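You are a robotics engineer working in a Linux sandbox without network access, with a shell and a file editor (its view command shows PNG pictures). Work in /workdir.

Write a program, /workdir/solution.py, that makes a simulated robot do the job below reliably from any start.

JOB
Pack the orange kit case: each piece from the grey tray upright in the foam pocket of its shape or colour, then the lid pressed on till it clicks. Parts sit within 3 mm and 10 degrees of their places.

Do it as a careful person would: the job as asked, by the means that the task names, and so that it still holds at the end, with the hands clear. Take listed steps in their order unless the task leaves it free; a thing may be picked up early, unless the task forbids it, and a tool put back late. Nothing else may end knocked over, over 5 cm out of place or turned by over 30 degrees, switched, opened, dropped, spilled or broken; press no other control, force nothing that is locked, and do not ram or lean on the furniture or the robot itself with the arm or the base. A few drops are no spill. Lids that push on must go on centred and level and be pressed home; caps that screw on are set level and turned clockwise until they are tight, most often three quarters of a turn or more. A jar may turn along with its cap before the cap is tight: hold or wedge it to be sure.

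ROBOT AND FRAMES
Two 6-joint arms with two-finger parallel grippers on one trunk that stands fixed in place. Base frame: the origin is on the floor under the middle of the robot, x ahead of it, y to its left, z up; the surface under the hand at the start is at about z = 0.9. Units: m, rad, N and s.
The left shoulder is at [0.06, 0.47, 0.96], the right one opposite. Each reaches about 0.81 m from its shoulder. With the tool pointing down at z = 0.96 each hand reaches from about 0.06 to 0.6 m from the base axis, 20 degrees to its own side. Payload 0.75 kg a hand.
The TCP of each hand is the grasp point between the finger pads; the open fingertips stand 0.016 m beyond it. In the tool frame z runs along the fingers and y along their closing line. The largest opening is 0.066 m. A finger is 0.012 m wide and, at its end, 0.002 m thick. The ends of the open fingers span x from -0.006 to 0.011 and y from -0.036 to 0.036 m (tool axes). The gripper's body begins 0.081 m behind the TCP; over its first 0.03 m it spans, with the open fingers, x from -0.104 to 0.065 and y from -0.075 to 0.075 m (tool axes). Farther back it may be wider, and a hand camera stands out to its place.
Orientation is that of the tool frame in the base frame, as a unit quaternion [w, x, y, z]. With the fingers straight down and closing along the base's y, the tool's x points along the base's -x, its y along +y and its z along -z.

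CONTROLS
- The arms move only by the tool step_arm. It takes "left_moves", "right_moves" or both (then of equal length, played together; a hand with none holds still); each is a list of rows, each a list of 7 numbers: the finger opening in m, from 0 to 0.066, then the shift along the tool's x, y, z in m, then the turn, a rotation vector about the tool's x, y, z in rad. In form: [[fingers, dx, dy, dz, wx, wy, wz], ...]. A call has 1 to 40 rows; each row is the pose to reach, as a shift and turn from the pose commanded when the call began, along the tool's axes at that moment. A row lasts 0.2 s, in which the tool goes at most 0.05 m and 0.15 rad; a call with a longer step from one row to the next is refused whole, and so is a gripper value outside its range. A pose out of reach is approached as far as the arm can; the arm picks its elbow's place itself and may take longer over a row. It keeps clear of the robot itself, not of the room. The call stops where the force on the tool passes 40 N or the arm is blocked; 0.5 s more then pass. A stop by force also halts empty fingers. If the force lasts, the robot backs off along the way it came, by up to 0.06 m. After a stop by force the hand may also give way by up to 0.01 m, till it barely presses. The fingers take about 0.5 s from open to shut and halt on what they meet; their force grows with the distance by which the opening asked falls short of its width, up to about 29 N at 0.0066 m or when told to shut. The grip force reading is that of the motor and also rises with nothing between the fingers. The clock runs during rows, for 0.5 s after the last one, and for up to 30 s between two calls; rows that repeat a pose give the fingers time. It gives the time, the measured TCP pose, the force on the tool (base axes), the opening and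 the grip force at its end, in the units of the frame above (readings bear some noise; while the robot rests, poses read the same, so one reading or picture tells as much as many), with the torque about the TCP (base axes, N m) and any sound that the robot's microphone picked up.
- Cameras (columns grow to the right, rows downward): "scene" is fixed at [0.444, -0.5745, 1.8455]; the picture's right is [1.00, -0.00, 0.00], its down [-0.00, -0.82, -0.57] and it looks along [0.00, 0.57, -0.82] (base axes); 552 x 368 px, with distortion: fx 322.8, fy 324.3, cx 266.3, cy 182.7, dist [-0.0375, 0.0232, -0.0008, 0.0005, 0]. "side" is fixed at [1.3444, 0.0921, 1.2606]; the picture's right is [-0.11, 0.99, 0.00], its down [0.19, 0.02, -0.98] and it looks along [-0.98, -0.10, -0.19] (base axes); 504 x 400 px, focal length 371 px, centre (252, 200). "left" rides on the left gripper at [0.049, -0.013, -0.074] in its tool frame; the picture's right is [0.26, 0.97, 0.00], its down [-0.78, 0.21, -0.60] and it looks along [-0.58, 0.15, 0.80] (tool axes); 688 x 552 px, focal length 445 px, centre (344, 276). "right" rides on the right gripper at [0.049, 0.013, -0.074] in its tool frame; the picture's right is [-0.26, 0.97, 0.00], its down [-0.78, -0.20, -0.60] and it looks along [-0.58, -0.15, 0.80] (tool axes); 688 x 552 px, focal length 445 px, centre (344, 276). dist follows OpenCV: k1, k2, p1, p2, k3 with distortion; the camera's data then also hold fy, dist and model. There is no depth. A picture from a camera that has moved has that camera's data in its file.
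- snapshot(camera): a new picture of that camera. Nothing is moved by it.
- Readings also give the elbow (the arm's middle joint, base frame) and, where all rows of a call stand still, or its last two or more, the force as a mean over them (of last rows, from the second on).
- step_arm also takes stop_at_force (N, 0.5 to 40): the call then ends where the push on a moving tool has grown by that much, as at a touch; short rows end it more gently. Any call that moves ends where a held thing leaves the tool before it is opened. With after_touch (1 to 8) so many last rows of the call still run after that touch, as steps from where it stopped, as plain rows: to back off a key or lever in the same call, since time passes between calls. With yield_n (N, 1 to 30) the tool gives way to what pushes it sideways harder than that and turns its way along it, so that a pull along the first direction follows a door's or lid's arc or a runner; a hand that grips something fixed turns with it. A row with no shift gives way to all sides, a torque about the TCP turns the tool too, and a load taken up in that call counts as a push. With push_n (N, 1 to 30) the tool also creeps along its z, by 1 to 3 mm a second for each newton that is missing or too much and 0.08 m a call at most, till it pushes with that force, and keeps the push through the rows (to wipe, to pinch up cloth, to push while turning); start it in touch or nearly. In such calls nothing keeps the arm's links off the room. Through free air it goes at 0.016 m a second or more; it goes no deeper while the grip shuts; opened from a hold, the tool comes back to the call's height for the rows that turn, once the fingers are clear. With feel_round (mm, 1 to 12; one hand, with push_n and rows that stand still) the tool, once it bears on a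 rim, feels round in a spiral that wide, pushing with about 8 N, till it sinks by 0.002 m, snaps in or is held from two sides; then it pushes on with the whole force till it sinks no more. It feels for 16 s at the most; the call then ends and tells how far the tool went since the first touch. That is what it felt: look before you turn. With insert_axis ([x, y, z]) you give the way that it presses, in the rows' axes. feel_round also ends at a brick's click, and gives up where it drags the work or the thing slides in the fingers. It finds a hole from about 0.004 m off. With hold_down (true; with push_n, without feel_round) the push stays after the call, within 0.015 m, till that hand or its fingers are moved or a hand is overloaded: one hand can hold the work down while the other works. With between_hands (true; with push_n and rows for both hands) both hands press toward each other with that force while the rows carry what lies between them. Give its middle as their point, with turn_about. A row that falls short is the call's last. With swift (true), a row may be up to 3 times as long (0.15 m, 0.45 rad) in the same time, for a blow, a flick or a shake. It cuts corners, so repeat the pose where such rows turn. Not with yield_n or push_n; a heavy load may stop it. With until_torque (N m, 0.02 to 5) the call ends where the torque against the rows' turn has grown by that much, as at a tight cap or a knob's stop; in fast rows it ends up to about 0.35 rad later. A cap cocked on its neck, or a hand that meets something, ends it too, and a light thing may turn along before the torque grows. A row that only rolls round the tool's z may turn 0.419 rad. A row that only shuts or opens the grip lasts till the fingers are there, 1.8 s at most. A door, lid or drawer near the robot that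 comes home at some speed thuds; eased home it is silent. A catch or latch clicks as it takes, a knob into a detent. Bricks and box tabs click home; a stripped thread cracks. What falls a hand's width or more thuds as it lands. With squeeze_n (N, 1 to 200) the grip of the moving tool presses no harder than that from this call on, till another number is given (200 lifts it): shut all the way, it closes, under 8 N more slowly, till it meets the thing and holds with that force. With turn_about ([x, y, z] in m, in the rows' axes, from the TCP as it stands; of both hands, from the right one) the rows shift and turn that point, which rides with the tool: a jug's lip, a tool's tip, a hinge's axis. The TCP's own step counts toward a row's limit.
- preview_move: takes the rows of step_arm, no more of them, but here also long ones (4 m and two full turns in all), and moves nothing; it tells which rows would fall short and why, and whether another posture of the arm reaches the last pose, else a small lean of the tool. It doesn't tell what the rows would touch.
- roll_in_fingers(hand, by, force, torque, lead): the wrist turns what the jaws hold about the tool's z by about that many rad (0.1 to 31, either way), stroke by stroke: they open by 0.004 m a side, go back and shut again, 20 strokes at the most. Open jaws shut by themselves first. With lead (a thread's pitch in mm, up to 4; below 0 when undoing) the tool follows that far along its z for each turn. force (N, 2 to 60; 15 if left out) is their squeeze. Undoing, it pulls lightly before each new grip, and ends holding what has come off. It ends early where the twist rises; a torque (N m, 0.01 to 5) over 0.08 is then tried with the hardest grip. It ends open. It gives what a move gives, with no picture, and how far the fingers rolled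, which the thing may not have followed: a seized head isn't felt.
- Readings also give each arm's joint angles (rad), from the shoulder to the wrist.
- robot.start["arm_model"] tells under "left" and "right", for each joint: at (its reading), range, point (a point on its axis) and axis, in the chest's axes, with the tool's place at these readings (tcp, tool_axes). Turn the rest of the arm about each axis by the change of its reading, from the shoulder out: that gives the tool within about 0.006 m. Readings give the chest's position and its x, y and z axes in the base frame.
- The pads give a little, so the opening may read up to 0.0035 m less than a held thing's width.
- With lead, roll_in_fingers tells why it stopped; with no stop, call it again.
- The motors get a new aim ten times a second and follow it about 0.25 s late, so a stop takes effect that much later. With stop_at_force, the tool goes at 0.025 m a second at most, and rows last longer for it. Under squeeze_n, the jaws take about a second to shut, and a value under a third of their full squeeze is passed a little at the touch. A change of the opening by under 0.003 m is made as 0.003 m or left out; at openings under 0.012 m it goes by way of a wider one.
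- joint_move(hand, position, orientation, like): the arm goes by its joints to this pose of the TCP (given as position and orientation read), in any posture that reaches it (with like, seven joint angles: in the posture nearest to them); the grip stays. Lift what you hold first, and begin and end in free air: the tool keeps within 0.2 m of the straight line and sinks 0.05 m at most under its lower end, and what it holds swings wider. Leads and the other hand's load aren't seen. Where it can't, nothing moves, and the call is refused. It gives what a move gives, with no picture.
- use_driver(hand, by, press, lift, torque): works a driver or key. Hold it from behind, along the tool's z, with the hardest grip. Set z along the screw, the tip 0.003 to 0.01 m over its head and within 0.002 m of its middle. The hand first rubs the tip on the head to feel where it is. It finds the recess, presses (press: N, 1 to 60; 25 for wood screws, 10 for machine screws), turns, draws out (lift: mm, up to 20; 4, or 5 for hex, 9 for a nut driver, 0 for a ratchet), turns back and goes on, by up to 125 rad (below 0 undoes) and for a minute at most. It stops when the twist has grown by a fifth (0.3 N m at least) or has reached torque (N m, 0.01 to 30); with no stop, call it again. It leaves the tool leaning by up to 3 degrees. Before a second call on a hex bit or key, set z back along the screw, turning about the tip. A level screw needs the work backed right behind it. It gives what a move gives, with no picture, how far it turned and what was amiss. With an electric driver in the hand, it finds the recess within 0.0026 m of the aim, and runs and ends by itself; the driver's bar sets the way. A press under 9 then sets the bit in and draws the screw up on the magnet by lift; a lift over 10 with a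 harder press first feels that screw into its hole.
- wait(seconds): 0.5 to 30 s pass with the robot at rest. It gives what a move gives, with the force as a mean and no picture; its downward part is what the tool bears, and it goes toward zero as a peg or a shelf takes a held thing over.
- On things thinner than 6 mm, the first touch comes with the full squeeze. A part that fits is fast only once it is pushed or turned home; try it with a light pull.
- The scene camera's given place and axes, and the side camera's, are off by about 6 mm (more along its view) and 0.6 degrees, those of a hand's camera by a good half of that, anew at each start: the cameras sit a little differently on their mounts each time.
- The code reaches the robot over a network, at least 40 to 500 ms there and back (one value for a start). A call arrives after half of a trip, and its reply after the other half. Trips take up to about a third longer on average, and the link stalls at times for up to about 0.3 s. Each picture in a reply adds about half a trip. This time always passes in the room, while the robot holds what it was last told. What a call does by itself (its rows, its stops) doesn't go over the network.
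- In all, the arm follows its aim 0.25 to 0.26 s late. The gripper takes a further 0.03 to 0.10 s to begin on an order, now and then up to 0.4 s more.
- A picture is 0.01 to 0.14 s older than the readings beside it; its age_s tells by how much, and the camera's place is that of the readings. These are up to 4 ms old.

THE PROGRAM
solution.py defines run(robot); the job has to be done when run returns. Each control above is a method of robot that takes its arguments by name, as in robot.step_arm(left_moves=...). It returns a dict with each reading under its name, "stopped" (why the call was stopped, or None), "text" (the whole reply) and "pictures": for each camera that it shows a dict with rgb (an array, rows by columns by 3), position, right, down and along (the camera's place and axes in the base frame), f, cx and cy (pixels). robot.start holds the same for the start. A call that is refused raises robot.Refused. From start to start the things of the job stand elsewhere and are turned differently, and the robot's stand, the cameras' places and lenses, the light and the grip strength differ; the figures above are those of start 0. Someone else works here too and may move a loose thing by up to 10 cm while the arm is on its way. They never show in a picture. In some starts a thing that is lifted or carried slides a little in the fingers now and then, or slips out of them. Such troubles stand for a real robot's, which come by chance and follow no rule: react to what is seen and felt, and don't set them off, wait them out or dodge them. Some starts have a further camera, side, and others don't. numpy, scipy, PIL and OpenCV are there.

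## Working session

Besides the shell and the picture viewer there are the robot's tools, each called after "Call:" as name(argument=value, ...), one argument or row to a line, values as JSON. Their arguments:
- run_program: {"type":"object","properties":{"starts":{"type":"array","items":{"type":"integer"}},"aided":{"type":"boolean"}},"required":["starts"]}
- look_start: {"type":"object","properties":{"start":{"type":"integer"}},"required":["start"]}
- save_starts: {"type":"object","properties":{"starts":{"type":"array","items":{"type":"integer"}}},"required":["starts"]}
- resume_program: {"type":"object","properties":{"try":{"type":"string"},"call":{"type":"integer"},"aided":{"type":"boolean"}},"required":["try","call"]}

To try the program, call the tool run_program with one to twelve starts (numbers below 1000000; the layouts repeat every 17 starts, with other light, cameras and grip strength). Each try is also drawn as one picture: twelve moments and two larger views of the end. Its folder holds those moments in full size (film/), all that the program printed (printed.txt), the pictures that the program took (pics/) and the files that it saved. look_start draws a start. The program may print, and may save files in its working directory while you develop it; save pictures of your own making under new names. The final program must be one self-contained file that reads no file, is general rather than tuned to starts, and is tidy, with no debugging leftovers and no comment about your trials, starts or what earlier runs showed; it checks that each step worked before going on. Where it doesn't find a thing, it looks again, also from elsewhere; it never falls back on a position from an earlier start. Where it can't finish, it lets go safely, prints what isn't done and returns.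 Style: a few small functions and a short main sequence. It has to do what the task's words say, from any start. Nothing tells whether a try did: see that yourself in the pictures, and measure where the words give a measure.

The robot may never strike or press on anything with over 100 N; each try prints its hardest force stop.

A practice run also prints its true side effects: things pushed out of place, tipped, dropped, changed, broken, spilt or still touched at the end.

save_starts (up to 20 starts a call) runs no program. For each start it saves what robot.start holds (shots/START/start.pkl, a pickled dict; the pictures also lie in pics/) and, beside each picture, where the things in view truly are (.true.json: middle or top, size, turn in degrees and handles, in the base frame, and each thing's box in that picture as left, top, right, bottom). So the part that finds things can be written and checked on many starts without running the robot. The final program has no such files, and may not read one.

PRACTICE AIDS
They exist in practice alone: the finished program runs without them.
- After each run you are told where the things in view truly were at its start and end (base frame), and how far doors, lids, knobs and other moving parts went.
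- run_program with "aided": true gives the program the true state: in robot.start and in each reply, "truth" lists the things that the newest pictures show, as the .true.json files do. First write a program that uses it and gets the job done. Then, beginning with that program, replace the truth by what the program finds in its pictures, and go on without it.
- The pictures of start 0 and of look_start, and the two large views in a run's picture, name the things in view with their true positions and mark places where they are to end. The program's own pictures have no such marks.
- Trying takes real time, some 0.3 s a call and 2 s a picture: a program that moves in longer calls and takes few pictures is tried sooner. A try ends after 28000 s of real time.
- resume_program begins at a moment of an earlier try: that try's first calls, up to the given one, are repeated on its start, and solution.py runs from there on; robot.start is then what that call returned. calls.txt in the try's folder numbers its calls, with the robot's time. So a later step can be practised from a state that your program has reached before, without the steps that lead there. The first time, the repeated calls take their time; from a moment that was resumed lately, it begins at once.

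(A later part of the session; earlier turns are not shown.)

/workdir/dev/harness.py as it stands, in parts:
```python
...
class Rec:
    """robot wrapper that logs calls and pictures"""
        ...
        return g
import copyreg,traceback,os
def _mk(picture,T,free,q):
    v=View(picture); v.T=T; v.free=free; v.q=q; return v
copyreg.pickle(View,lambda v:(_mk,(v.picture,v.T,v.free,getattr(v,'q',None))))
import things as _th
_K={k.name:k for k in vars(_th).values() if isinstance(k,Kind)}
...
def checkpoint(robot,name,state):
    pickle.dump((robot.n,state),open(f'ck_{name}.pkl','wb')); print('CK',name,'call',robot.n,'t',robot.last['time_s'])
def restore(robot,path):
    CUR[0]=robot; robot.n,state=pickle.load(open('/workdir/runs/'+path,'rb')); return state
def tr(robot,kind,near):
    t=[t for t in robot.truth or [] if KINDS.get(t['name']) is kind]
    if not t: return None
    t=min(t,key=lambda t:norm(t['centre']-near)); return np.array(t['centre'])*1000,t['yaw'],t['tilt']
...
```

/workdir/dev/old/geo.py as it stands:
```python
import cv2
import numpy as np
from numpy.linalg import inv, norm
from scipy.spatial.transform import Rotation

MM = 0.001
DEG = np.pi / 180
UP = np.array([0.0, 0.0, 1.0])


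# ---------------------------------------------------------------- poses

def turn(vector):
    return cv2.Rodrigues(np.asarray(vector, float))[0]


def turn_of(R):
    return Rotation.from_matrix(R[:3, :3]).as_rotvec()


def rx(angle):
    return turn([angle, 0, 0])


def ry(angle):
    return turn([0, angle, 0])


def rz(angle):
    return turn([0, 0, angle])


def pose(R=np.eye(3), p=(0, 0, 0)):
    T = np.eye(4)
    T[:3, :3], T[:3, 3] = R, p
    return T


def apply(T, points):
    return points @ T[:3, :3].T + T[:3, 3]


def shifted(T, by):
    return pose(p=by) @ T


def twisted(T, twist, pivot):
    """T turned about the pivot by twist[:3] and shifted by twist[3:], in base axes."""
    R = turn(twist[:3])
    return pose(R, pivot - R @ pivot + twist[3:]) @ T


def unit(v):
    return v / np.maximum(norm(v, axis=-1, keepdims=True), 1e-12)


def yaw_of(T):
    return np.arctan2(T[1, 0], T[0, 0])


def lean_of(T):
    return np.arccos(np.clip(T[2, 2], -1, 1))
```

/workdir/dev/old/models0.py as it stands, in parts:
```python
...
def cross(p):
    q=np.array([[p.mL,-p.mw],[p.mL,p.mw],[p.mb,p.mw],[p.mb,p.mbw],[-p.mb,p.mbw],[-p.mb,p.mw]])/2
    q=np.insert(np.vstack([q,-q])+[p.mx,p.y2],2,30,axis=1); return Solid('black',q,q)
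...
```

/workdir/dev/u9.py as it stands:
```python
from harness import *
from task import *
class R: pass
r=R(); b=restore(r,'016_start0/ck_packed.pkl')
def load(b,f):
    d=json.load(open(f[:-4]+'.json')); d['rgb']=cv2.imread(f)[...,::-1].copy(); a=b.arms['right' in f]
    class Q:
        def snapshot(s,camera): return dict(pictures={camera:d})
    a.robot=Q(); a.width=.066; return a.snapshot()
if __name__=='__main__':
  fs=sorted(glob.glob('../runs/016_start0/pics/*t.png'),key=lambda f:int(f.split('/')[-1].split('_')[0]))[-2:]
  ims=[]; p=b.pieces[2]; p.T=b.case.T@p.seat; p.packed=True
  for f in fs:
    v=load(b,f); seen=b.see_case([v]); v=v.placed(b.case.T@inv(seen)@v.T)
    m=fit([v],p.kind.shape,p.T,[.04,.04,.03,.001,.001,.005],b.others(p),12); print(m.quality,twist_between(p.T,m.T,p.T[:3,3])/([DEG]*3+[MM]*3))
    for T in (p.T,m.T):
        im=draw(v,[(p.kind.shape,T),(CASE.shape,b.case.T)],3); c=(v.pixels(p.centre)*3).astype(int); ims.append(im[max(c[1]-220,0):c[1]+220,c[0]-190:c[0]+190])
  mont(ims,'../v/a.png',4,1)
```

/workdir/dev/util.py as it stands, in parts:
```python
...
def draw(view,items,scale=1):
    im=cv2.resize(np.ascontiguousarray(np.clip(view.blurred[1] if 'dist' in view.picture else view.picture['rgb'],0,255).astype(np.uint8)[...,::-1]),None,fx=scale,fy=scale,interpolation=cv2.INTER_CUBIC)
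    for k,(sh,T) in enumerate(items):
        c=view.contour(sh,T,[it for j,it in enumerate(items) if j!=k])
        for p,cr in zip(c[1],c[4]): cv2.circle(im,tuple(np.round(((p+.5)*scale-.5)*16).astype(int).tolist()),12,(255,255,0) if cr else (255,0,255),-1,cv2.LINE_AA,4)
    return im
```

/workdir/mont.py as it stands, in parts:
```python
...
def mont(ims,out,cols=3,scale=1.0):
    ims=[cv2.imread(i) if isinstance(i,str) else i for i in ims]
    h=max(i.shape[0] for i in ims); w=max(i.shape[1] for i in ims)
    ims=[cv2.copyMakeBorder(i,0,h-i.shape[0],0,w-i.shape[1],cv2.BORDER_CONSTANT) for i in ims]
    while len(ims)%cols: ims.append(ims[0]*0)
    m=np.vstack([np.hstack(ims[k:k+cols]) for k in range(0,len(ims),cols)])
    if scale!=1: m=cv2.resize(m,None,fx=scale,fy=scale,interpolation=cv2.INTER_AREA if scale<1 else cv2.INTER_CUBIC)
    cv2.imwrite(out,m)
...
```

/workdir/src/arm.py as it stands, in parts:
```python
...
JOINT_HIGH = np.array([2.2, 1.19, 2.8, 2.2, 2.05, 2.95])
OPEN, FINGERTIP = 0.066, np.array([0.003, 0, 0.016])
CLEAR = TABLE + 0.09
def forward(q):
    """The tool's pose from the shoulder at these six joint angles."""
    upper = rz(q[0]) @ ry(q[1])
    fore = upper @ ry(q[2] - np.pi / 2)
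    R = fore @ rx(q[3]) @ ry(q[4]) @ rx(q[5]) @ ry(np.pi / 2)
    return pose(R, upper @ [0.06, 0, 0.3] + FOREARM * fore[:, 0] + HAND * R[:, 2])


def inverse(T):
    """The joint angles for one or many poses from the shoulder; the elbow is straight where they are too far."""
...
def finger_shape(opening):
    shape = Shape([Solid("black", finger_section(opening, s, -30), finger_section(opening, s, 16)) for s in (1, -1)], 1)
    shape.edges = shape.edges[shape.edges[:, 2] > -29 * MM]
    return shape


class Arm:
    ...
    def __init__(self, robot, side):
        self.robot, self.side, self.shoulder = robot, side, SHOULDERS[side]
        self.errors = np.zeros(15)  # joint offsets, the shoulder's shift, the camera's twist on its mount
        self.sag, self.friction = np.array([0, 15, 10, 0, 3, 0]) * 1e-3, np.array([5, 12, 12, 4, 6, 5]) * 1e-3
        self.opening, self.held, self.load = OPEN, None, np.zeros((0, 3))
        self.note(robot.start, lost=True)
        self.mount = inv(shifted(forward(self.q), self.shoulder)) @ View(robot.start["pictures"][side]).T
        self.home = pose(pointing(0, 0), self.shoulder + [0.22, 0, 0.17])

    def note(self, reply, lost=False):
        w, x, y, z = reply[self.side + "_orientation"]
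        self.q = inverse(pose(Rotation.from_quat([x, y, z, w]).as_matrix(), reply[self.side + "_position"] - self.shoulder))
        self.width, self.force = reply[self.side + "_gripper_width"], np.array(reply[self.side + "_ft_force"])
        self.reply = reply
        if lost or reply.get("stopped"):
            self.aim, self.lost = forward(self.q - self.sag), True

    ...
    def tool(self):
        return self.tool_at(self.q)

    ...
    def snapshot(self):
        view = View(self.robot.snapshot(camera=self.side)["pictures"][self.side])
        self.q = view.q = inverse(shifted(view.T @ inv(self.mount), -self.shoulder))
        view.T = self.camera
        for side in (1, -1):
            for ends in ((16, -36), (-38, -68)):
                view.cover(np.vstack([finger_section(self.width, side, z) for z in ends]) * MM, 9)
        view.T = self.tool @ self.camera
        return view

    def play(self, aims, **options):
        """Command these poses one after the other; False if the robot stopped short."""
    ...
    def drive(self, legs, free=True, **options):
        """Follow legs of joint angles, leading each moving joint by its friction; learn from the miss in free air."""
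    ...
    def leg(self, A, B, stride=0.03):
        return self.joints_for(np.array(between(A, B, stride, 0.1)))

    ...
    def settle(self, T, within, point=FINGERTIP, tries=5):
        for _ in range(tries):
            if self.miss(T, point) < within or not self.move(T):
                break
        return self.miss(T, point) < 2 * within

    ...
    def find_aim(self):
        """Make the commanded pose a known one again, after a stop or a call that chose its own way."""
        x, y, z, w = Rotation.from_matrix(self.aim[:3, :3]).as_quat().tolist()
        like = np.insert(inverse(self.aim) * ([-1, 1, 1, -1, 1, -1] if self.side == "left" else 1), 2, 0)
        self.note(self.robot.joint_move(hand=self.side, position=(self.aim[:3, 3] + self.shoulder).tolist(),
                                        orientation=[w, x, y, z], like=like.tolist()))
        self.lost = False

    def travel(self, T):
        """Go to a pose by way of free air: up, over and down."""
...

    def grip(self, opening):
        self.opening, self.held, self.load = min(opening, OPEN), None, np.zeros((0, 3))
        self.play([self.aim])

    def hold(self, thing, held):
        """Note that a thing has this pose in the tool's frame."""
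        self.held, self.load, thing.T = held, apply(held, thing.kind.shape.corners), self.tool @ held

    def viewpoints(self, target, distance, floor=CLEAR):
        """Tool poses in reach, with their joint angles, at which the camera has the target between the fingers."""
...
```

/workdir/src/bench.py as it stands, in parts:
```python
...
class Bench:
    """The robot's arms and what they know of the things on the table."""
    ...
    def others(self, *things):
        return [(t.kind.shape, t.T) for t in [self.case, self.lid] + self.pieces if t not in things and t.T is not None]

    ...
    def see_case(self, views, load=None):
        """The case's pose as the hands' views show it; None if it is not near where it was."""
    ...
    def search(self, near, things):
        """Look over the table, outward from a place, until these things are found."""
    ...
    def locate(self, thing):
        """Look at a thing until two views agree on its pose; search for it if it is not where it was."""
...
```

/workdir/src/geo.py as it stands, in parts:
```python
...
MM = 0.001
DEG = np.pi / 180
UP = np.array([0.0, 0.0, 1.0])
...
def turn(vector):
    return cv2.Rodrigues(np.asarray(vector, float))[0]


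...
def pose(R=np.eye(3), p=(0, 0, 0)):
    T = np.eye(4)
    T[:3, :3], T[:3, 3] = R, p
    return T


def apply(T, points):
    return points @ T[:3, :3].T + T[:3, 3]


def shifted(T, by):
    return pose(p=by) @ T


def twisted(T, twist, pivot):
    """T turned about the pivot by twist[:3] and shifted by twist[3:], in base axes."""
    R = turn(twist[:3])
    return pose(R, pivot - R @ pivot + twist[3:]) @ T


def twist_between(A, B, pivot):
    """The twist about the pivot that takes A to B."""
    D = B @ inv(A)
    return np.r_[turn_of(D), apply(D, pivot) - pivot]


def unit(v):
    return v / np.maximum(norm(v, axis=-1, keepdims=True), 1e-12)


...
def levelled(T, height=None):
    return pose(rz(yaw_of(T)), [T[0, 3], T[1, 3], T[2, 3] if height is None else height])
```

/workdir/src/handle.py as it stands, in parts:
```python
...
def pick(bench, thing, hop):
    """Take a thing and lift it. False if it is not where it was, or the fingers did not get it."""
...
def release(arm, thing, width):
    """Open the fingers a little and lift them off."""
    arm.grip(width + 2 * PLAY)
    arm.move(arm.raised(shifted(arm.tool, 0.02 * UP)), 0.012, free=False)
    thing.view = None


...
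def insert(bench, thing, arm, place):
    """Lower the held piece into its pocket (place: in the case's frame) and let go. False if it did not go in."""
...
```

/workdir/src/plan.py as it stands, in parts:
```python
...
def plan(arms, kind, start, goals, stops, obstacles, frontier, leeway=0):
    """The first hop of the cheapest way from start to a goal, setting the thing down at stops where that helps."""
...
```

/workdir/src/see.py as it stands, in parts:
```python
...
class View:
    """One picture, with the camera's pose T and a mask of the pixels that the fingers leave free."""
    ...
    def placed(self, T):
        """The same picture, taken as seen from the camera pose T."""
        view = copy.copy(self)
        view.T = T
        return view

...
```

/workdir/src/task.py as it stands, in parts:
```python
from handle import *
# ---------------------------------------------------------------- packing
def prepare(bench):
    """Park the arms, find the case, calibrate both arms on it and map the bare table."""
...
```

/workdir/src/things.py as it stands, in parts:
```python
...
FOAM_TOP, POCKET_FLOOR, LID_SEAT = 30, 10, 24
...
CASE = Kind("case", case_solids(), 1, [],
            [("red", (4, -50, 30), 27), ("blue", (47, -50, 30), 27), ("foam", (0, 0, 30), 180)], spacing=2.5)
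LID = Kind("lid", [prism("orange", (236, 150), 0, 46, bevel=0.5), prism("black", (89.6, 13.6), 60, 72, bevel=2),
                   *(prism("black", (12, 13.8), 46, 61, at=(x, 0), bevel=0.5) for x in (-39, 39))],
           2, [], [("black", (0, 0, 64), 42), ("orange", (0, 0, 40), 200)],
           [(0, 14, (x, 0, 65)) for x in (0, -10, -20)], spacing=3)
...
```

View /workdir/v/a.png

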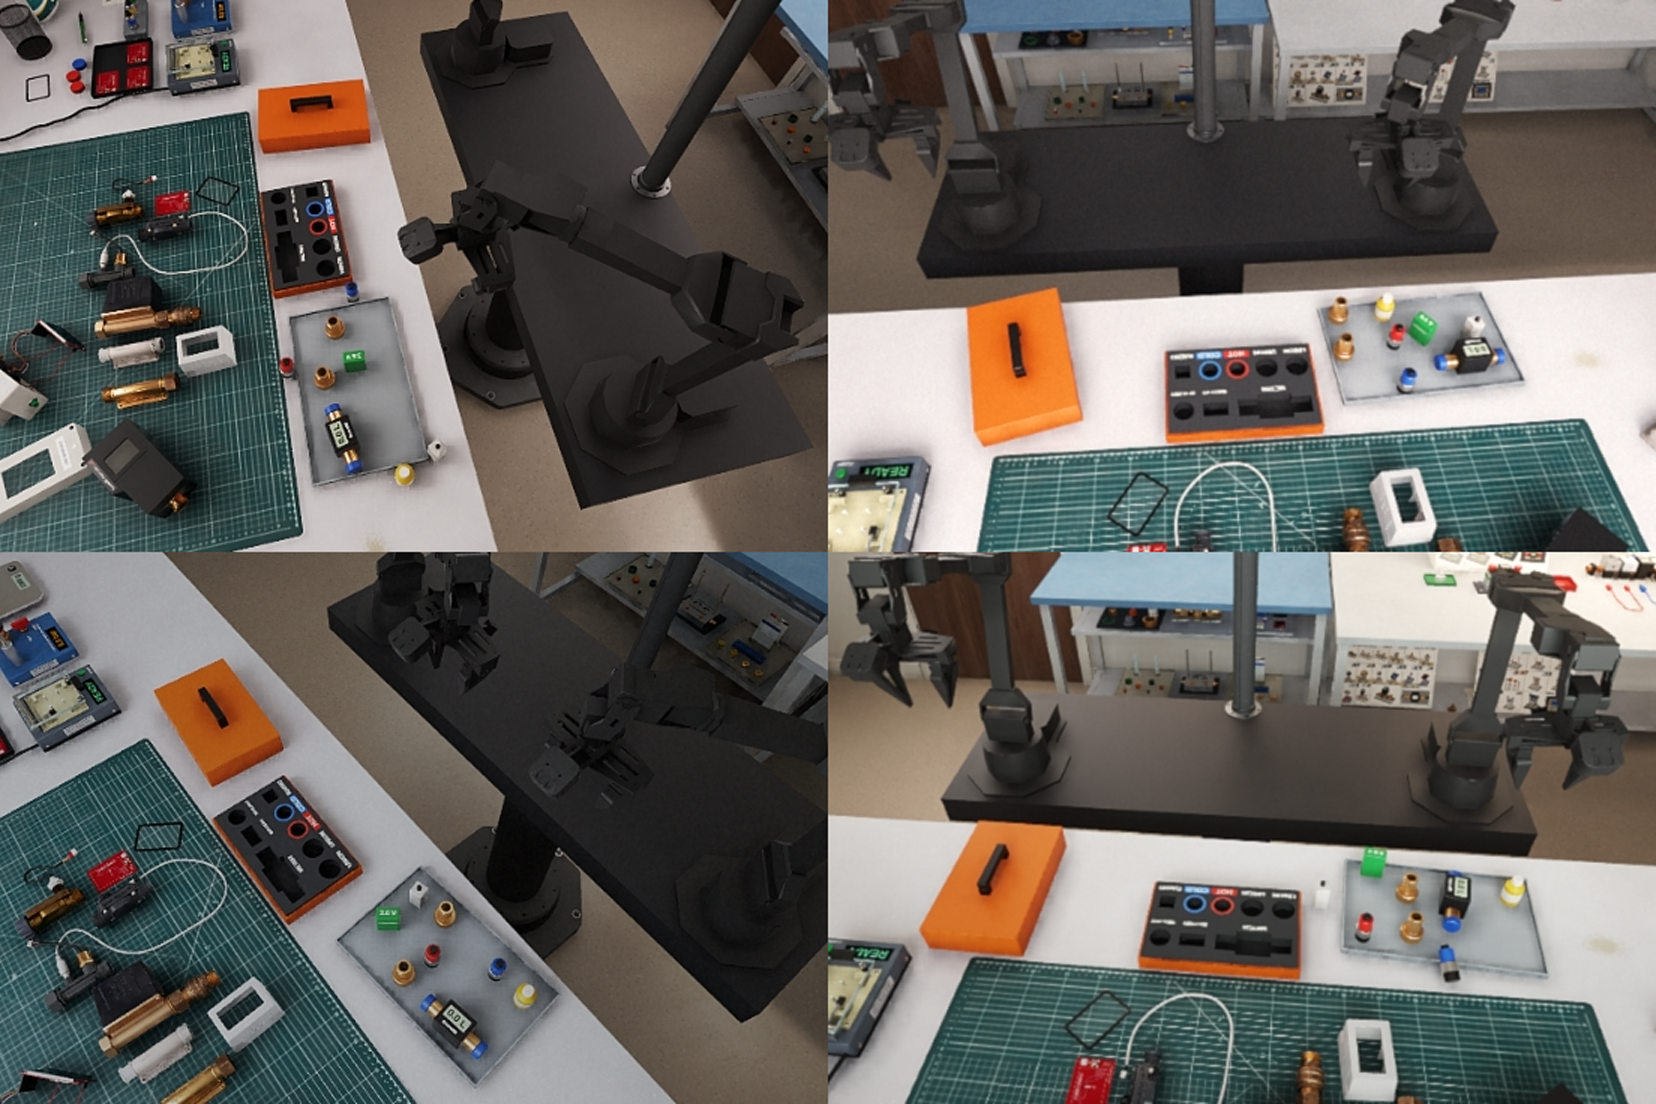

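```bash
cd /workdir/src; python - <<'E'
def sub(f,a,b):
    s=open(f).read(); assert s.count(a)==1,(f,a,s.count(a)); open(f,'w').write(s.replace(a,b))
sub('arm.py','''OPEN, FINGERTIP =''','''STIFFNESS = np.array([240, 240, 240, 55, 55, 55])  # N m per rad
OPEN, FINGERTIP =''')
sub('arm.py','''        self.note(robot.start, lost=True)
        self.mount = inv(shifted(forward(self.q), self.shoulder)) @ View(robot.start["pictures"][side]).T
''','''        self.clicked = False
        self.note(robot.start, lost=True)
        self.mount = inv(shifted(forward(self.q), self.shoulder)) @ View(robot.start["pictures"][side]).T
        self.mount_readings = [np.zeros(6)]
''')
sub('arm.py','''        self.reply = reply
''','''        self.reply = reply
        self.clicked |= bool(re.search("heard:.*(snap|click)", reply["text"]))
''')
sub('arm.py','''        self.q = view.q = inverse(shifted(view.T @ inv(self.mount), -self.shoulder))
''','''        read = shifted(view.T, -self.shoulder)
        self.mount_readings.append(twist_between(self.mount, inv(forward(self.q)) @ read, FINGERTIP))
        mount = twisted(self.mount, np.median(self.mount_readings, axis=0), FINGERTIP)
        self.q = view.q = inverse(read @ inv(mount))
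''')
sub('arm.py','''        self.note(self.robot.joint_move(hand=self.side, position=(self.aim[:3, 3] + self.shoulder).tolist(),
                                        orientation=[w, x, y, z], like=like.tolist()))
        self.lost = False
''','''        with suppress(self.robot.Refused):
            self.note(self.robot.joint_move(hand=self.side, position=(self.aim[:3, 3] + self.shoulder).tolist(),
                                            orientation=[w, x, y, z], like=like.tolist()))
            self.lost = False
''')
sub('arm.py','''    def grip(self, opening):''','''    def bear(self, q, force):
        """From these joint angles, bear straight down with about this force on what the tool rests on."""
        levers = np.array([(forward(q + 1e-4 * joint) - forward(q))[2, 3] / 1e-4 for joint in np.eye(6)])
        return self.play([forward(q - self.sag - force * levers / STIFFNESS)] * 3)

    def grip(self, opening):''')
sub('geo.py','''import copy
from collections import namedtuple
''','''import copy
import re
from collections import namedtuple
from contextlib import suppress
''')
sub('task.py','from handle import *','from lid import *')
E
cat > lid.py <<'E'
from handle import *
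# ---------------------------------------------------------------- the lid

RIM = np.array([[1, 1, 0], [1, -1, 0], [-1, 1, 0], [-1, -1, 0]]) * [0.115, 0.072, 0]


def stand_by(bench, watcher):
    """Bring the free hand to where its camera sees two sides of the case from its own side."""
    target = apply(bench.case.T, 0.035 * UP)
    poses, q = watcher.viewpoints(target, 0.34)
    rays = unit((poses @ watcher.camera)[:, :3, 3] - target)
    wanted = unit(np.array([-1, np.sign(watcher.shoulder[1]), 1.1]))
    watcher.opening = OPEN
    watcher.travel(poses[(rays @ wanted - 0.03 * norm(q - watcher.q, axis=1)).argmax()])


def watch(bench, arm, watcher):
    """Note where the free hand sees the held lid and the case. False if either is not there."""
    view = watcher.snapshot()
    match = fit([view], LID.shape, arm.tool @ arm.held, [0.04] * 3 + [0.006] * 3, reach=24)
    print("DBG watch", round(match.quality, 2), match.count, twist_between(arm.tool @ arm.held, match.T, match.T[:3, 3]) / ([DEG] * 3 + [MM] * 3))
    if match.quality < 0.28 or arm.width < 0.008:
        return False
    arm.hold(bench.lid, inv(arm.tool) @ match.T)
    return bench.see_case([view]) is not None


def is_seated(bench):
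    print("DBG rim", (inv(bench.case.T) @ bench.lid.T)[:3, 3] / MM, apply(inv(bench.case.T) @ bench.lid.T, RIM)[:, 2] / MM)
    return apply(inv(bench.case.T) @ bench.lid.T, RIM)[:, 2].max() < (LID_SEAT + 4) * MM


def hook_on(bench, arm, watcher, place, corner):
    """Dip one corner of the lid beside the foam, draw it in and lay the lid level. False if sight is lost."""
    def tool_at(out, height, tilt=1):
        outward = np.sign(corner)
        R = turn(np.cross(UP, outward * [2, 3, 0]) * tilt * DEG)
        lid = pose(R, corner - R @ corner + out * MM * outward)
        return bench.case.T @ levelled(place, height * MM) @ lid @ inv(arm.held)

    for stage in ((0, 70, 0), (3, 35), (3, 33)):
        arm.settle(tool_at(*stage), 2.5 * MM, apply(arm.held, RIM), tries=3)
        if not watch(bench, arm, watcher):
            return False
        is_seated(bench)
    path = [arm.tool, tool_at(3, 21), tool_at(-6, 21), tool_at(-6, 16, 0), tool_at(0, 16, 0)]
    arm.drive([arm.leg(A, B, 0.003) for A, B in zip(path, path[1:])], free=False)
    return watch(bench, arm, watcher)


def press_home(arm):
    """Bear down on the lid, harder and harder, until it clicks."""
    rest = arm.q
    for force in range(10, 45, 5):
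        if arm.clicked or not arm.bear(rest, force):
            break
        print("DBG press", force, arm.force, twist_between(arm.tool_at(rest), arm.tool, arm.tool[:3, 3]) / ([DEG] * 3 + [MM] * 3), arm.clicked)
    arm.bear(rest, 0)
    return arm.clicked


def fit_lid(bench, arm, place):
    """Put the held lid on the case (place: in the case's frame), press it home and let go. False if it is not on."""
    watcher, arm.clicked = next(other for other in bench.arms if other is not arm), False
    stand_by(bench, watcher)
    if bench.see_case([watcher.snapshot()]) is not None:
        arm.travel(bench.case.T @ levelled(place, 70 * MM) @ inv(arm.held))
        for corner in RIM[[0, 1, 0, 2]]:
            if not hook_on(bench, arm, watcher, place, corner) or (is_seated(bench) and press_home(arm)):
                break
    if arm.clicked:
        release(arm, bench.lid, arm.width)
    watcher.travel(watcher.home)
    return arm.clicked
E
cd ..; cat > solution.py <<'E'
import sys; sys.path.insert(0,'/workdir/dev')
from harness import *
from task import *
import lid as L
def run(robot):
    robot=Rec(robot,700); t0=time.time(); b=Bench(robot)
    try:
        prepare(b); lid=b.lid; b.locate(lid); checkpoint(robot,'cal',b)
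        for _ in range(3):
            hop=plan(b.arms,LID,lid.T,[b.case.T@lid.seat],[],b.others(lid),b.case.T[0,3]+.08); a=hop.arm
            G=inv(lid.T)@hop.pick; print(a.side,'slant',round(np.arctan2(-G[2,0],-G[2,2])/DEG),G[:3,3]/MM,hop.cost)
            place=inv(b.case.T)@hop.place
            if pick(b,lid,hop): break
            b.locate(lid)
        o=b.arms[0]; stand_by(b,o); b.see_case([o.snapshot()]); a.travel(b.case.T@levelled(place,70*MM)@inv(a.held))
        for k in (0,1,2,3,0):
            ok=hook_on(b,a,o,place,RIM[k]); print('RESULT',k,ok,is_seated(b),a.force,tr(robot,LID,lid.centre),tr(robot,CASE,lid.centre))
            if not ok: break
        if is_seated(b): press_home(a); watch(b,a,o); is_seated(b); release(a,lid,a.width)
    except Exception: traceback.print_exc(file=sys.stdout)
    print(time.time()-t0)
E
```

```text
(no output)
```

Call:
run_program(
  starts=[1],
  aided=true,
)

```text
start 1: the program ran to its end; ended at 168 s after 68 calls; force stops 0; side effects: tc lid is still touched; picture: runs/024_start1/film.png
truly, at the start (base frame, m): trial meter middle [0.516, 0.344, 0.927], turned -87.0 degrees; spare battery pack middle [0.405, 0.222, 0.929], turned -94.0 degrees; sealant bottle middle [0.438, 0.372, 0.93], turned 92.0 degrees; pipe union middle [0.525, 0.196, 0.927], turned 115.0 degrees; pipe union middle [0.466, 0.17, 0.927], turned -90.0 degrees; hot line transmitter middle [0.469, 0.286, 0.93], turned -94.0 degrees; cold line transmitter middle [0.468, 0.228, 0.93], turned -55.0 degrees; radio module middle [0.58, 0.286, 0.926], turned 94.0 degrees; orange case lid middle [0.575, -0.343, 0.938], turned -178.0 degrees; kit goods tray middle [0.474, 0.272, 0.905], turned -87.0 degrees; orange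 kit case middle [0.515, -0.03, 0.915], turned -90.0 degrees; printed meter cover middle [0.715, 0.173, 0.928], turned 2.0 degrees
truly, at the end (base frame, m): trial meter middle [0.516, 0.344, 0.927], turned -87.0 degrees; spare battery pack middle [0.405, 0.222, 0.929], turned -94.0 degrees; sealant bottle middle [0.438, 0.372, 0.93], turned 92.0 degrees; pipe union middle [0.525, 0.196, 0.927], turned 115.0 degrees; pipe union middle [0.466, 0.17, 0.927], turned -90.0 degrees; hot line transmitter middle [0.469, 0.286, 0.93], turned -94.0 degrees; cold line transmitter middle [0.468, 0.228, 0.93], turned -55.0 degrees; radio module middle [0.58, 0.286, 0.926], turned 94.0 degrees; orange case lid middle [0.517, -0.03, 0.961], turned -90.0 degrees; orange kit case middle [0.517, -0.031, 0.915], turned -90.0 degrees; display lens middle [0.678, -0.188, 0.904], turned 145.0 degrees; white probe lead middle [0.744, -0.064, 0.905]; probe lead plug middle [0.749, -0.135, 0.905], turned 176.0 degrees; brass check valve middle [0.755, 0.1, 0.925], turned 92.0 degrees; kit goods tray middle [0.474, 0.272, 0.905], turned -87.0 degrees; grey printed turbine body middle [0.781, -0.107, 0.921], turned 96.0 degrees
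truly, parts that move: flash button slides from 0 (shut) to 2 (open) mm: -0 at the start, -0 to -0 on the way, -0 at the end; brass union nut turns from 0 (shut) to 360 (open) degrees: 0 at the start, 0 to 0 on the way, 0 at the end; programmer lid turns from 0 (shut) to 105 (open) degrees: -0 at the start, -0 to -0 on the way, -0 at the end; hand pump plunger slides from 0 (shut) to 35 (open) mm: -0 at the start, -0 to -0 on the way, -0 at the end; board test button slides from 0 (shut) to 0 (open) mm: -0 at the start, -0 to -0 on the way, -0 at the end
DBG calibrate right 6 1.89 [-0.6 -0.1  0.1  1.7  1.1  3.9] [1.  0.1 3.2] [ 0.2 -0.   0.1] [ 0.6 -1.4  1.5] [-4.4 -0.   9.3] [512.9 -26.8]
DBG calibrate left 6 1.16 [-0.5 -0.2  0.4  0.8  1.1  1.3] [ 5.6  2.9 -1.6] [0.1 0.2 0.1] [-0.5 -0.3  3.6] [0.4 0.3 1. ] [512.9 -26.8]
DBG found lid [ 572.3 -342.   937.4] 1 0.63 467
DBG locate lid 0.65 436 True [ 573.8 -341.6  939.7] 0.0
CK cal call 41 t 116.7
right slant 40 [-0.3  0.  70. ] 7.150029056535921
DBG approach 0.51 194 [ 0.4 -0.9 -0.5  1.   1.3 -1.8]
DBG pick miss [0.3 0.3 2.5]
DBG grip 0.0152 0.014 33.3 [-0.1 -1.2  0.2]
DBG held lid 0.41 118 [-0.5  0.   0.1  0.3  0.7 -0.8]
DBG case 0.79 1290 0.79 1290 [-0.1 -0.3  0.1  1.   0.2 -0. ]
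DBG watch 0.53 411 [ 0.   0.2  0.1  0.9 -1.2  0.6]
DBG case 0.68 852 0.68 852 [-0.1 -0.2 -0.  -0.1  0.1 -0.1]
DBG rim [ 0.7  2.7 76.9] [77.  78.4 75.4 76.8]
DBG watch 0.41 510 [ 0.4  0.3 -0.1  0.3  0.2  0.2]
DBG case 0.66 388 0.66 388 [-0.  -0.  -0.   0.3 -0.2 -0.6]
DBG rim [-4.1 -2.9 43.4] [36.7 43.6 43.3 50.2]
DBG watch 0.31 512 [-0.  -0.  -0.   0.5 -0.2 -0.1]
DBG case 0.73 311 0.73 311 [-0.  -0.   0.   0.1  0.1 -0.7]
DBG rim [-3.4 -5.1 40.5] [32.8 39.8 41.2 48.2]
DBG watch 0.27 529 [-0.5  0.7 -0.1 -0.9 -0.3 -0.3]
DBG rim [-3.4 -5.1 40.5] [32.8 39.8 41.2 48.2]
RESULT 0 False False [1.7 1.2 2.3] (array([517., -30., 961.]), -90.0, 0) (array([517., -31., 915.]), -90.0, 0)
DBG rim [-3.4 -5.1 40.5] [32.8 39.8 41.2 48.2]
182.3569266796112
```

```bash
cd /workdir/dev; cat > u14.py <<'E'
from u9 import *
run=sys.argv[1]
b=restore(r,run+'/ck_cal.pkl')
fs=sorted(glob.glob(f'../runs/{run}/pics/*t.png'),key=lambda f:int(f.split('/')[-1].split('_')[0]))
ims=[]
for side in ('right','left'):
    a=b.arms[side=='right']; views=[load(b,f) for f in fs if side in f][:6]
    brightest = np.sort([view.picture["rgb"] for view in views], axis=0)[-1]
    view = View({**views[0].picture, "rgb": brightest}).placed(a.mount)
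    ms=[fit([view], finger_shape(OPEN), pose(p=[0, 0, z]), [1e-4] * 3 + [0.004] * 3, reach=44) for z in (-0.008, -0.004, 0, 0.004, 0.008)]
    for m in ms: print(side,round(m.quality,2),-m.T[:3,3]/MM)
    ims.append(draw(view,[(finger_shape(OPEN),max(ms,key=lambda m:m.quality).T)]))
v=load(b,fs[-1]); T=pose(rz(-90*DEG),[.515,-.027,.924]); m=fit([v],LID.shape,T,[.04]*3+[.006]*3,reach=24); print(m.quality); ims.append(draw(v,[(LID.shape,m.T)]))
mont(ims,'../v/a.png',3,.9)
E
python u14.py 024_start1
```

```text
right 0.31 [-4.4 -0.   9.3]
right 0.29 [ 0.2 -1.9 -1.7]
right 0.29 [ 0.2 -1.9 -1.8]
right 0.29 [ 0.2 -1.9 -1.8]
right 0.29 [ 0.2 -1.9 -1.8]
left 0.26 [-1.2  0.2  6. ]
left 0.26 [-1.2  0.2  5.9]
left 0.26 [-1.1  0.1  5.9]
left 0.28 [0.4 0.3 1.2]
left 0.28 [0.4 0.3 1.2]
0.27505155675260484
```

View /workdir/v/a.png

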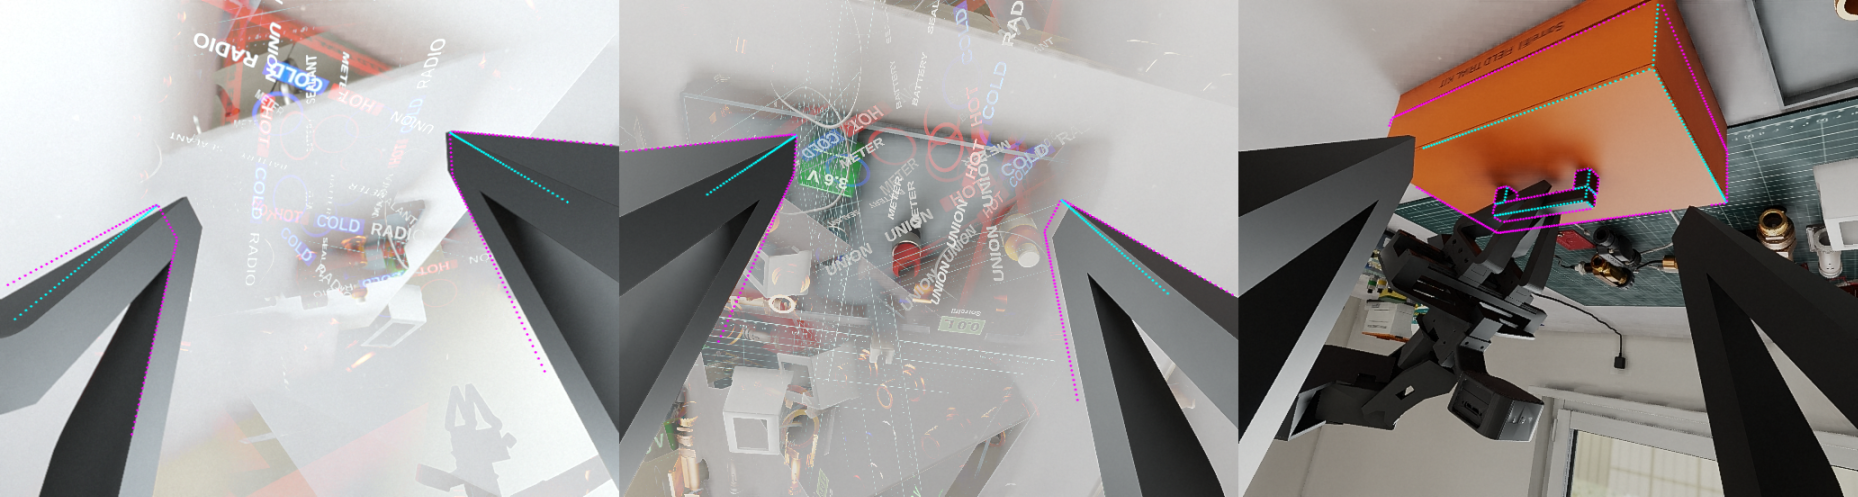

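```bash
cd /workdir/dev; cat > u15.py <<'E'
from u9 import *
for run in ('024_start1','009_start0','007_start6','007_start10','007_start14','007_start16','023_start0'):
  s=int(run.split('start')[1]); rr=R(); rr.start=pickle.load(open(f'../shots/{s}/start.pkl','rb')); b=Bench(rr)
  fs=sorted(glob.glob(f'../runs/{run}/pics/*t.png'),key=lambda f:int(f.split('/')[-1].split('_')[0]))
  for side in ('right','left'):
    a=b.arms[side=='right']; pics=[]
    for f in [f for f in fs if side in f and '/000' not in f][:6]:
        d=json.load(open(f[:-4]+'.json')); d['rgb']=cv2.imread(f)[...,::-1].copy(); pics.append(d)
    if len(pics)<6: continue
    S=np.sort([p['rgb'] for p in pics],axis=0); line=f'{run[4:]:8s}{side[0]}'
    for name,vs in (('max',[S[-1]]),('2nd',[S[-2]]),('mean',[S.mean(0)]),('top3',[S[-4:-1].mean(0)]),('all',[p['rgb'] for p in pics])):
        views=[View({**pics[0],'rgb':v}).placed(a.mount) for v in vs]
        ms=sorted([fit(views, finger_shape(OPEN), pose(p=[0, 0, z]), [1e-4] * 3 + [0.004] * 3, reach=44) for z in (-0.008, -0.004, 0, 0.004, 0.008)],key=lambda m:-m.quality)
        n=sum(norm(m.T-ms[0].T)<.0005 for m in ms)
        line+=f' {name} {ms[0].quality:.2f} {n} {-ms[0].T[:3,3]/MM}'
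    print(line)
E
python u15.py; cd ..; python -c "
import cv2,glob
f=sorted(glob.glob('runs/024_start1/pics/*left.png'))[-1]
im=cv2.imread('v/a.png'); cv2.imwrite('v/b.png',cv2.resize(im[0:260,1370:1750],None,fx=3,fy=3,interpolation=cv2.INTER_CUBIC))"
```

```text
start1  r max 0.30 1 [-4.4 -0.   9.3] 2nd 0.37 4 [ 0.2 -1.9 -1.7] mean 0.54 5 [ 0.2 -1.9 -1.6] top3 0.53 4 [ 0.2 -1.9 -1.6] all 0.43 5 [ 0.1 -2.  -1.4]
start1  l max 0.21 2 [0.4 0.3 1. ] 2nd 0.36 3 [-1.5  0.5  6.7] mean 0.51 2 [-1.6  0.6  7.1] top3 0.53 2 [-1.6  0.6  7.1] all 0.41 4 [-1.6  0.5  6.9]
start0  r max 0.31 2 [ 0.7  0.  -2.1] 2nd 0.47 2 [ 0.6 -0.1 -1.8] mean 0.56 2 [ 0.6 -0.1 -1.7] top3 0.56 3 [ 0.6 -0.  -1.8] all 0.45 1 [ 0.6 -0.1 -1.7]
start0  l max 0.40 4 [-2.  -2.  -0.3] 2nd 0.54 1 [-1.9 -1.9 -0.4] mean 0.59 4 [-2.  -1.9 -0.3] top3 0.55 4 [-2.1 -1.7  0.2] all 0.48 2 [-2.  -2.  -0.4]
start6  r max 0.20 1 [1.8 4.1 9.7] 2nd 0.41 3 [ 2.6 -1.1  2.8] mean 0.51 5 [ 2.6 -1.   2.7] top3 0.56 5 [ 2.5 -1.1  2.9] all 0.47 5 [ 2.5 -1.1  2.8]
start10 r max 0.29 3 [-1.2 -1.7  1.6] 2nd 0.55 1 [-1.4 -1.7  2. ] mean 0.56 2 [-1.3 -1.7  2. ] top3 0.56 1 [-1.4 -1.7  2.1] all 0.45 3 [-1.6 -1.9  2.7]
start14 r max 0.29 2 [ 2.8  0.5 -4.2] 2nd 0.44 2 [ 2.7  0.4 -3.8] mean 0.59 3 [ 2.7  0.4 -3.8] top3 0.59 2 [ 2.7  0.4 -3.7] all 0.50 3 [ 2.6  0.3 -3.4]
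start16 r max 0.19 1 [0.8 6.1 9.5] 2nd 0.48 4 [1.2 0.3 3.4] mean 0.57 5 [1.3 0.3 3.3] top3 0.61 5 [1.3 0.3 3.3] all 0.45 5 [1.3 0.3 3.3]
start0  r max 0.56 1 [ 0.5 -0.1 -1.6] 2nd 0.61 3 [ 0.6 -0.1 -1.8] mean 0.62 4 [ 0.6 -0.  -1.8] top3 0.63 4 [ 0.6 -0.  -1.9] all 0.54 3 [ 0.7  0.  -2.1]
start0  l max 0.65 4 [-1.9 -1.9 -0.4] 2nd 0.65 4 [-1.9 -1.9 -0.5] mean 0.62 4 [-1.9 -1.9 -0.5] top3 0.63 4 [-1.9 -1.9 -0.5] all 0.52 4 [-1.9 -1.9 -0.4]
```

View /workdir/v/b.png

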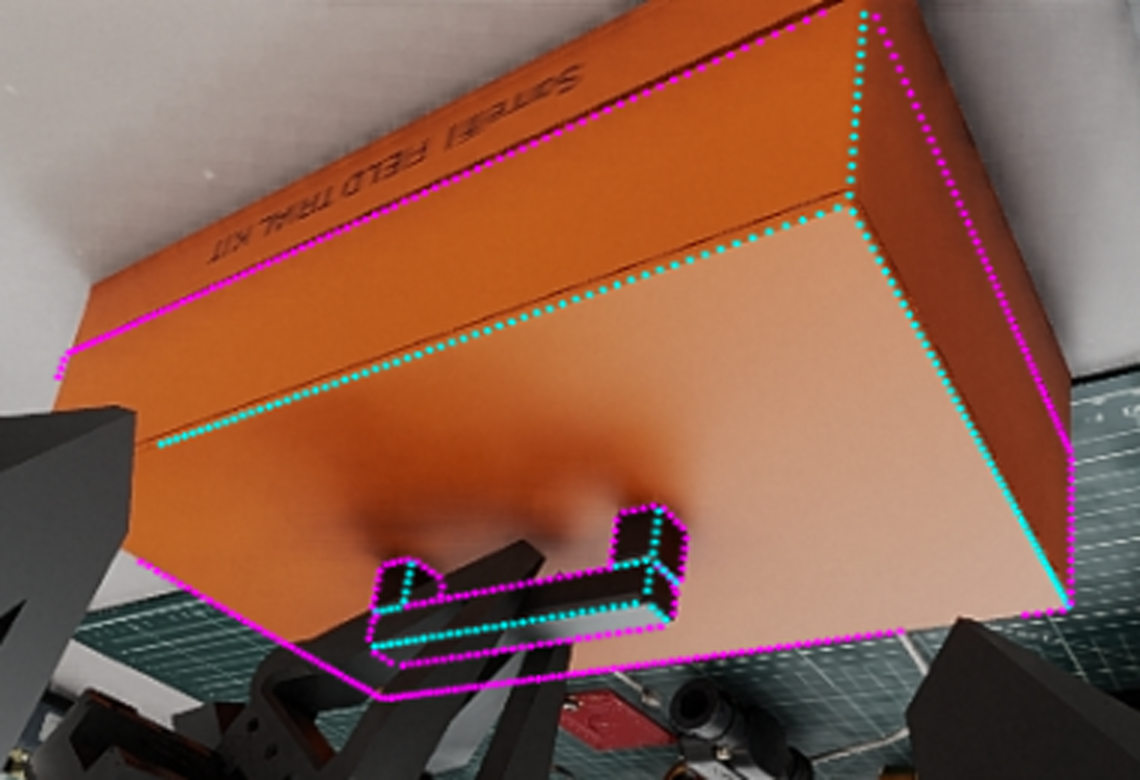

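```bash
cd /workdir; cat > dev/ed.py <<'E'
def sub(f,a,b):
    f='/workdir/src/'+f; s=open(f).read(); assert s.count(a)==1,(f,a,s.count(a)); open(f,'w').write(s.replace(a,b))
E
cd dev; python - <<'E'
from ed import sub
sub('calib.py','''    brightest = np.sort([view.picture["rgb"] for view in views], axis=0)[-1]
    view = View({**views[0].picture, "rgb": brightest}).placed(arm.mount)
''','''    blend = np.mean([view.picture["rgb"] for view in views], axis=0)
    view = View({**views[0].picture, "rgb": blend}).placed(arm.mount)
''')
sub('lid.py','match.quality < 0.28','match.quality < 0.17')
E
```

```text
(no output)
```

Call:
run_program(
  starts=[1],
  aided=true,
)

```text
start 1: the program ran to its end; ended at 225 s after 102 calls; force stops 0; side effects: tc lid is still touched; picture: runs/025_start1/film.png
truly, at the start (base frame, m): trial meter middle [0.516, 0.344, 0.927], turned -87.0 degrees; spare battery pack middle [0.405, 0.222, 0.929], turned -94.0 degrees; sealant bottle middle [0.438, 0.372, 0.93], turned 92.0 degrees; pipe union middle [0.525, 0.196, 0.927], turned 115.0 degrees; pipe union middle [0.466, 0.17, 0.927], turned -90.0 degrees; hot line transmitter middle [0.469, 0.286, 0.93], turned -94.0 degrees; cold line transmitter middle [0.468, 0.228, 0.93], turned -55.0 degrees; radio module middle [0.58, 0.286, 0.926], turned 94.0 degrees; orange case lid middle [0.575, -0.343, 0.938], turned -178.0 degrees; kit goods tray middle [0.474, 0.272, 0.905], turned -87.0 degrees; orange kit case middle [0.515, -0.03, 0.915], turned -90.0 degrees; printed meter cover middle [0.715, 0.173, 0.928], turned 2.0 degrees
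truly, at the end (base frame, m): trial meter middle [0.516, 0.344, 0.927], turned -87.0 degrees; spare battery pack middle [0.405, 0.222, 0.929], turned -94.0 degrees; sealant bottle middle [0.438, 0.372, 0.93], turned 92.0 degrees; pipe union middle [0.525, 0.196, 0.927], turned 115.0 degrees; pipe union middle [0.466, 0.17, 0.927], turned -90.0 degrees; hot line transmitter middle [0.469, 0.286, 0.93], turned -94.0 degrees; cold line transmitter middle [0.468, 0.228, 0.93], turned -55.0 degrees; radio module middle [0.58, 0.286, 0.926], turned 94.0 degrees; orange case lid middle [0.519, -0.029, 0.962], turned -90.0 degrees; orange kit case middle [0.519, -0.03, 0.915], turned -90.0 degrees; display lens middle [0.678, -0.188, 0.904], turned 145.0 degrees; white probe lead middle [0.744, -0.064, 0.905]; probe lead plug middle [0.749, -0.135, 0.905], turned 176.0 degrees; kit goods tray middle [0.474, 0.272, 0.905], turned -87.0 degrees; brass check valve middle [0.755, 0.1, 0.925], turned 92.0 degrees; grey printed turbine body middle [0.781, -0.107, 0.921], turned 96.0 degrees
truly, parts that move: flash button slides from 0 (shut) to 2 (open) mm: -0 at the start, -0 to -0 on the way, -0 at the end; brass union nut turns from 0 (shut) to 360 (open) degrees: 0 at the start, 0 to 0 on the way, 0 at the end; meter power button slides from 0 (shut) to 1 (open) mm: -0 at the start, -0 to -0 on the way, -0 at the end; programmer lid turns from 0 (shut) to 105 (open) degrees: -0 at the start, -0 to -0 on the way, -0 at the end; hand pump plunger slides from 0 (shut) to 35 (open) mm: -0 at the start, -0 to -0 on the way, -0 at the end
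]
DBG case 0.73 282 0.73 282 [ 0.  -0.  -0.1  2.8  1.9 -0.9]
DBG rim [ 0.2 -0.8 25. ] [24.7 25.  25.1 25.4]
RESULT 1 True True [6.  4.7 1.7] (array([517., -29., 961.]), -91.0, 0) (array([518., -28., 915.]), -90.0, 0)
DBG watch 0.48 461 [ 0.   0.1 -0.1 -0.8  0.5  0.6]
DBG case 0.62 743 0.62 743 [-0.1 -0.1 -0.1 -0.5 -0.3 -0.3]
DBG rim [-0.5 -0.9 69.3] [69.5 69.6 69.1 69.1]
DBG watch 0.41 517 [-0.2  0.2  0.  -0.4 -0.5 -0.2]
DBG case 0.59 491 0.59 491 [-0.1 -0.   0.   0.1  0.1 -0.4]
DBG rim [-2.2  2.7 43.3] [44.  51.5 35.2 42.6]
DBG watch 0.42 520 [ 0.1  0.  -0.  -0.2 -0.  -0.3]
DBG case 0.68 447 0.68 447 [-0.1  0.  -0.   0.  -0.1 -0.6]
DBG rim [-3.6  3.8 42.1] [42.  49.2 35.  42.2]
DBG watch 0.27 529 [-0.8  0.3  0.   0.6 -0.6  0.4]
DBG case 0.75 285 0.75 285 [-0.  -0.1  0.3  1.3 -2.  -1.1]
DBG rim [-0.6 -0.6 25.3] [25.3 25.7 25.  25.4]
RESULT 2 True True [-6.1 -4.7 -0.1] (array([518., -30., 961.]), -90.0, 0) (array([518., -31., 915.]), -90.0, 0)
DBG watch 0.52 421 [-0.1  0.5 -0.2 -1.8  0.8  1.1]
DBG case 0.66 793 0.66 793 [-0.1 -0.1  0.  -0.6  0.4  0. ]
DBG rim [ 0.2 -0.3 72.8] [72.6 73.6 72.1 73.1]
DBG watch 0.4 522 [ 0.2 -0.3  0.3  1.3 -0.5 -0.5]
DBG case 0.67 379 0.67 379 [-0.1 -0.  -0.   0.4 -0.1 -0.7]
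DBG rim [-3.3 -1.7 41.8] [49.5 41.5 42.1 34.1]
DBG watch 0.34 520 [ 0.1 -0.3 -0.2  0.2  0.3 -0.1]
DBG case 0.61 369 0.61 369 [-0.1 -0.   0.   0.  -0.  -0.7]
DBG rim [-1.6 -2.5 39.7] [47.7 39.3 40.  31.7]
DBG watch 0.27 530 [-0.7  0.4 -0.2  0.1 -1.  -0. ]
DBG case 0.73 286 0.73 286 [ 0.  -0.2  0.2  0.5  0.1 -0.7]
DBG rim [-0.5 -0.8 25.6] [25.5 25.8 25.5 25.8]
RESULT 3 True True [4.1 1.1 1. ] (array([519., -30., 961.]), -90.0, 0) (array([518., -31., 915.]), -90.0, 0)
DBG watch 0.48 460 [-0.3  0.4 -0.1 -1.4  0.3  0.8]
DBG case 0.66 761 0.66 761 [-0.1 -0.1 -0.  -0.5 -0.  -0.1]
DBG rim [-0.2 -2.3 71.9] [72.7 73.5 70.3 71.1]
DBG watch 0.48 503 [ 0.1 -0.1  0.   0.1  0.3 -1.6]
DBG case 0.67 558 0.67 558 [-0.  -0.   0.   0.2 -0.  -0.3]
DBG rim [ 2.6  3.9 39.9] [31.2 38.7 41.  48.5]
DBG watch 0.48 505 [-0.1  0.2 -0.  -0.2 -0.  -0.8]
DBG case 0.66 555 0.66 555 [-0.  -0.  -0.   0.  -0.  -0.3]
DBG rim [ 2.6  3.8 39.1] [30.3 38.2 40.  47.8]
DBG watch 0.24 528 [-1.5 -0.2 -0.7 -1.2 -0.9  2.8]
DBG case 0.76 264 0.76 264 [-0.1 -0.1 -0.1  0.6  0.7 -0.7]
DBG rim [-1.9 -2.6 27.3] [29.1 28.2 26.5 25.6]
RESULT 0 True False [-7.  -5.9  0.7] (array([519., -29., 962.]), -90.0, 1) (array([519., -30., 915.]), -90.0, 0)
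DBG rim [-1.9 -2.6 27.3] [29.1 28.2 26.5 25.6]
255.37654399871826
```

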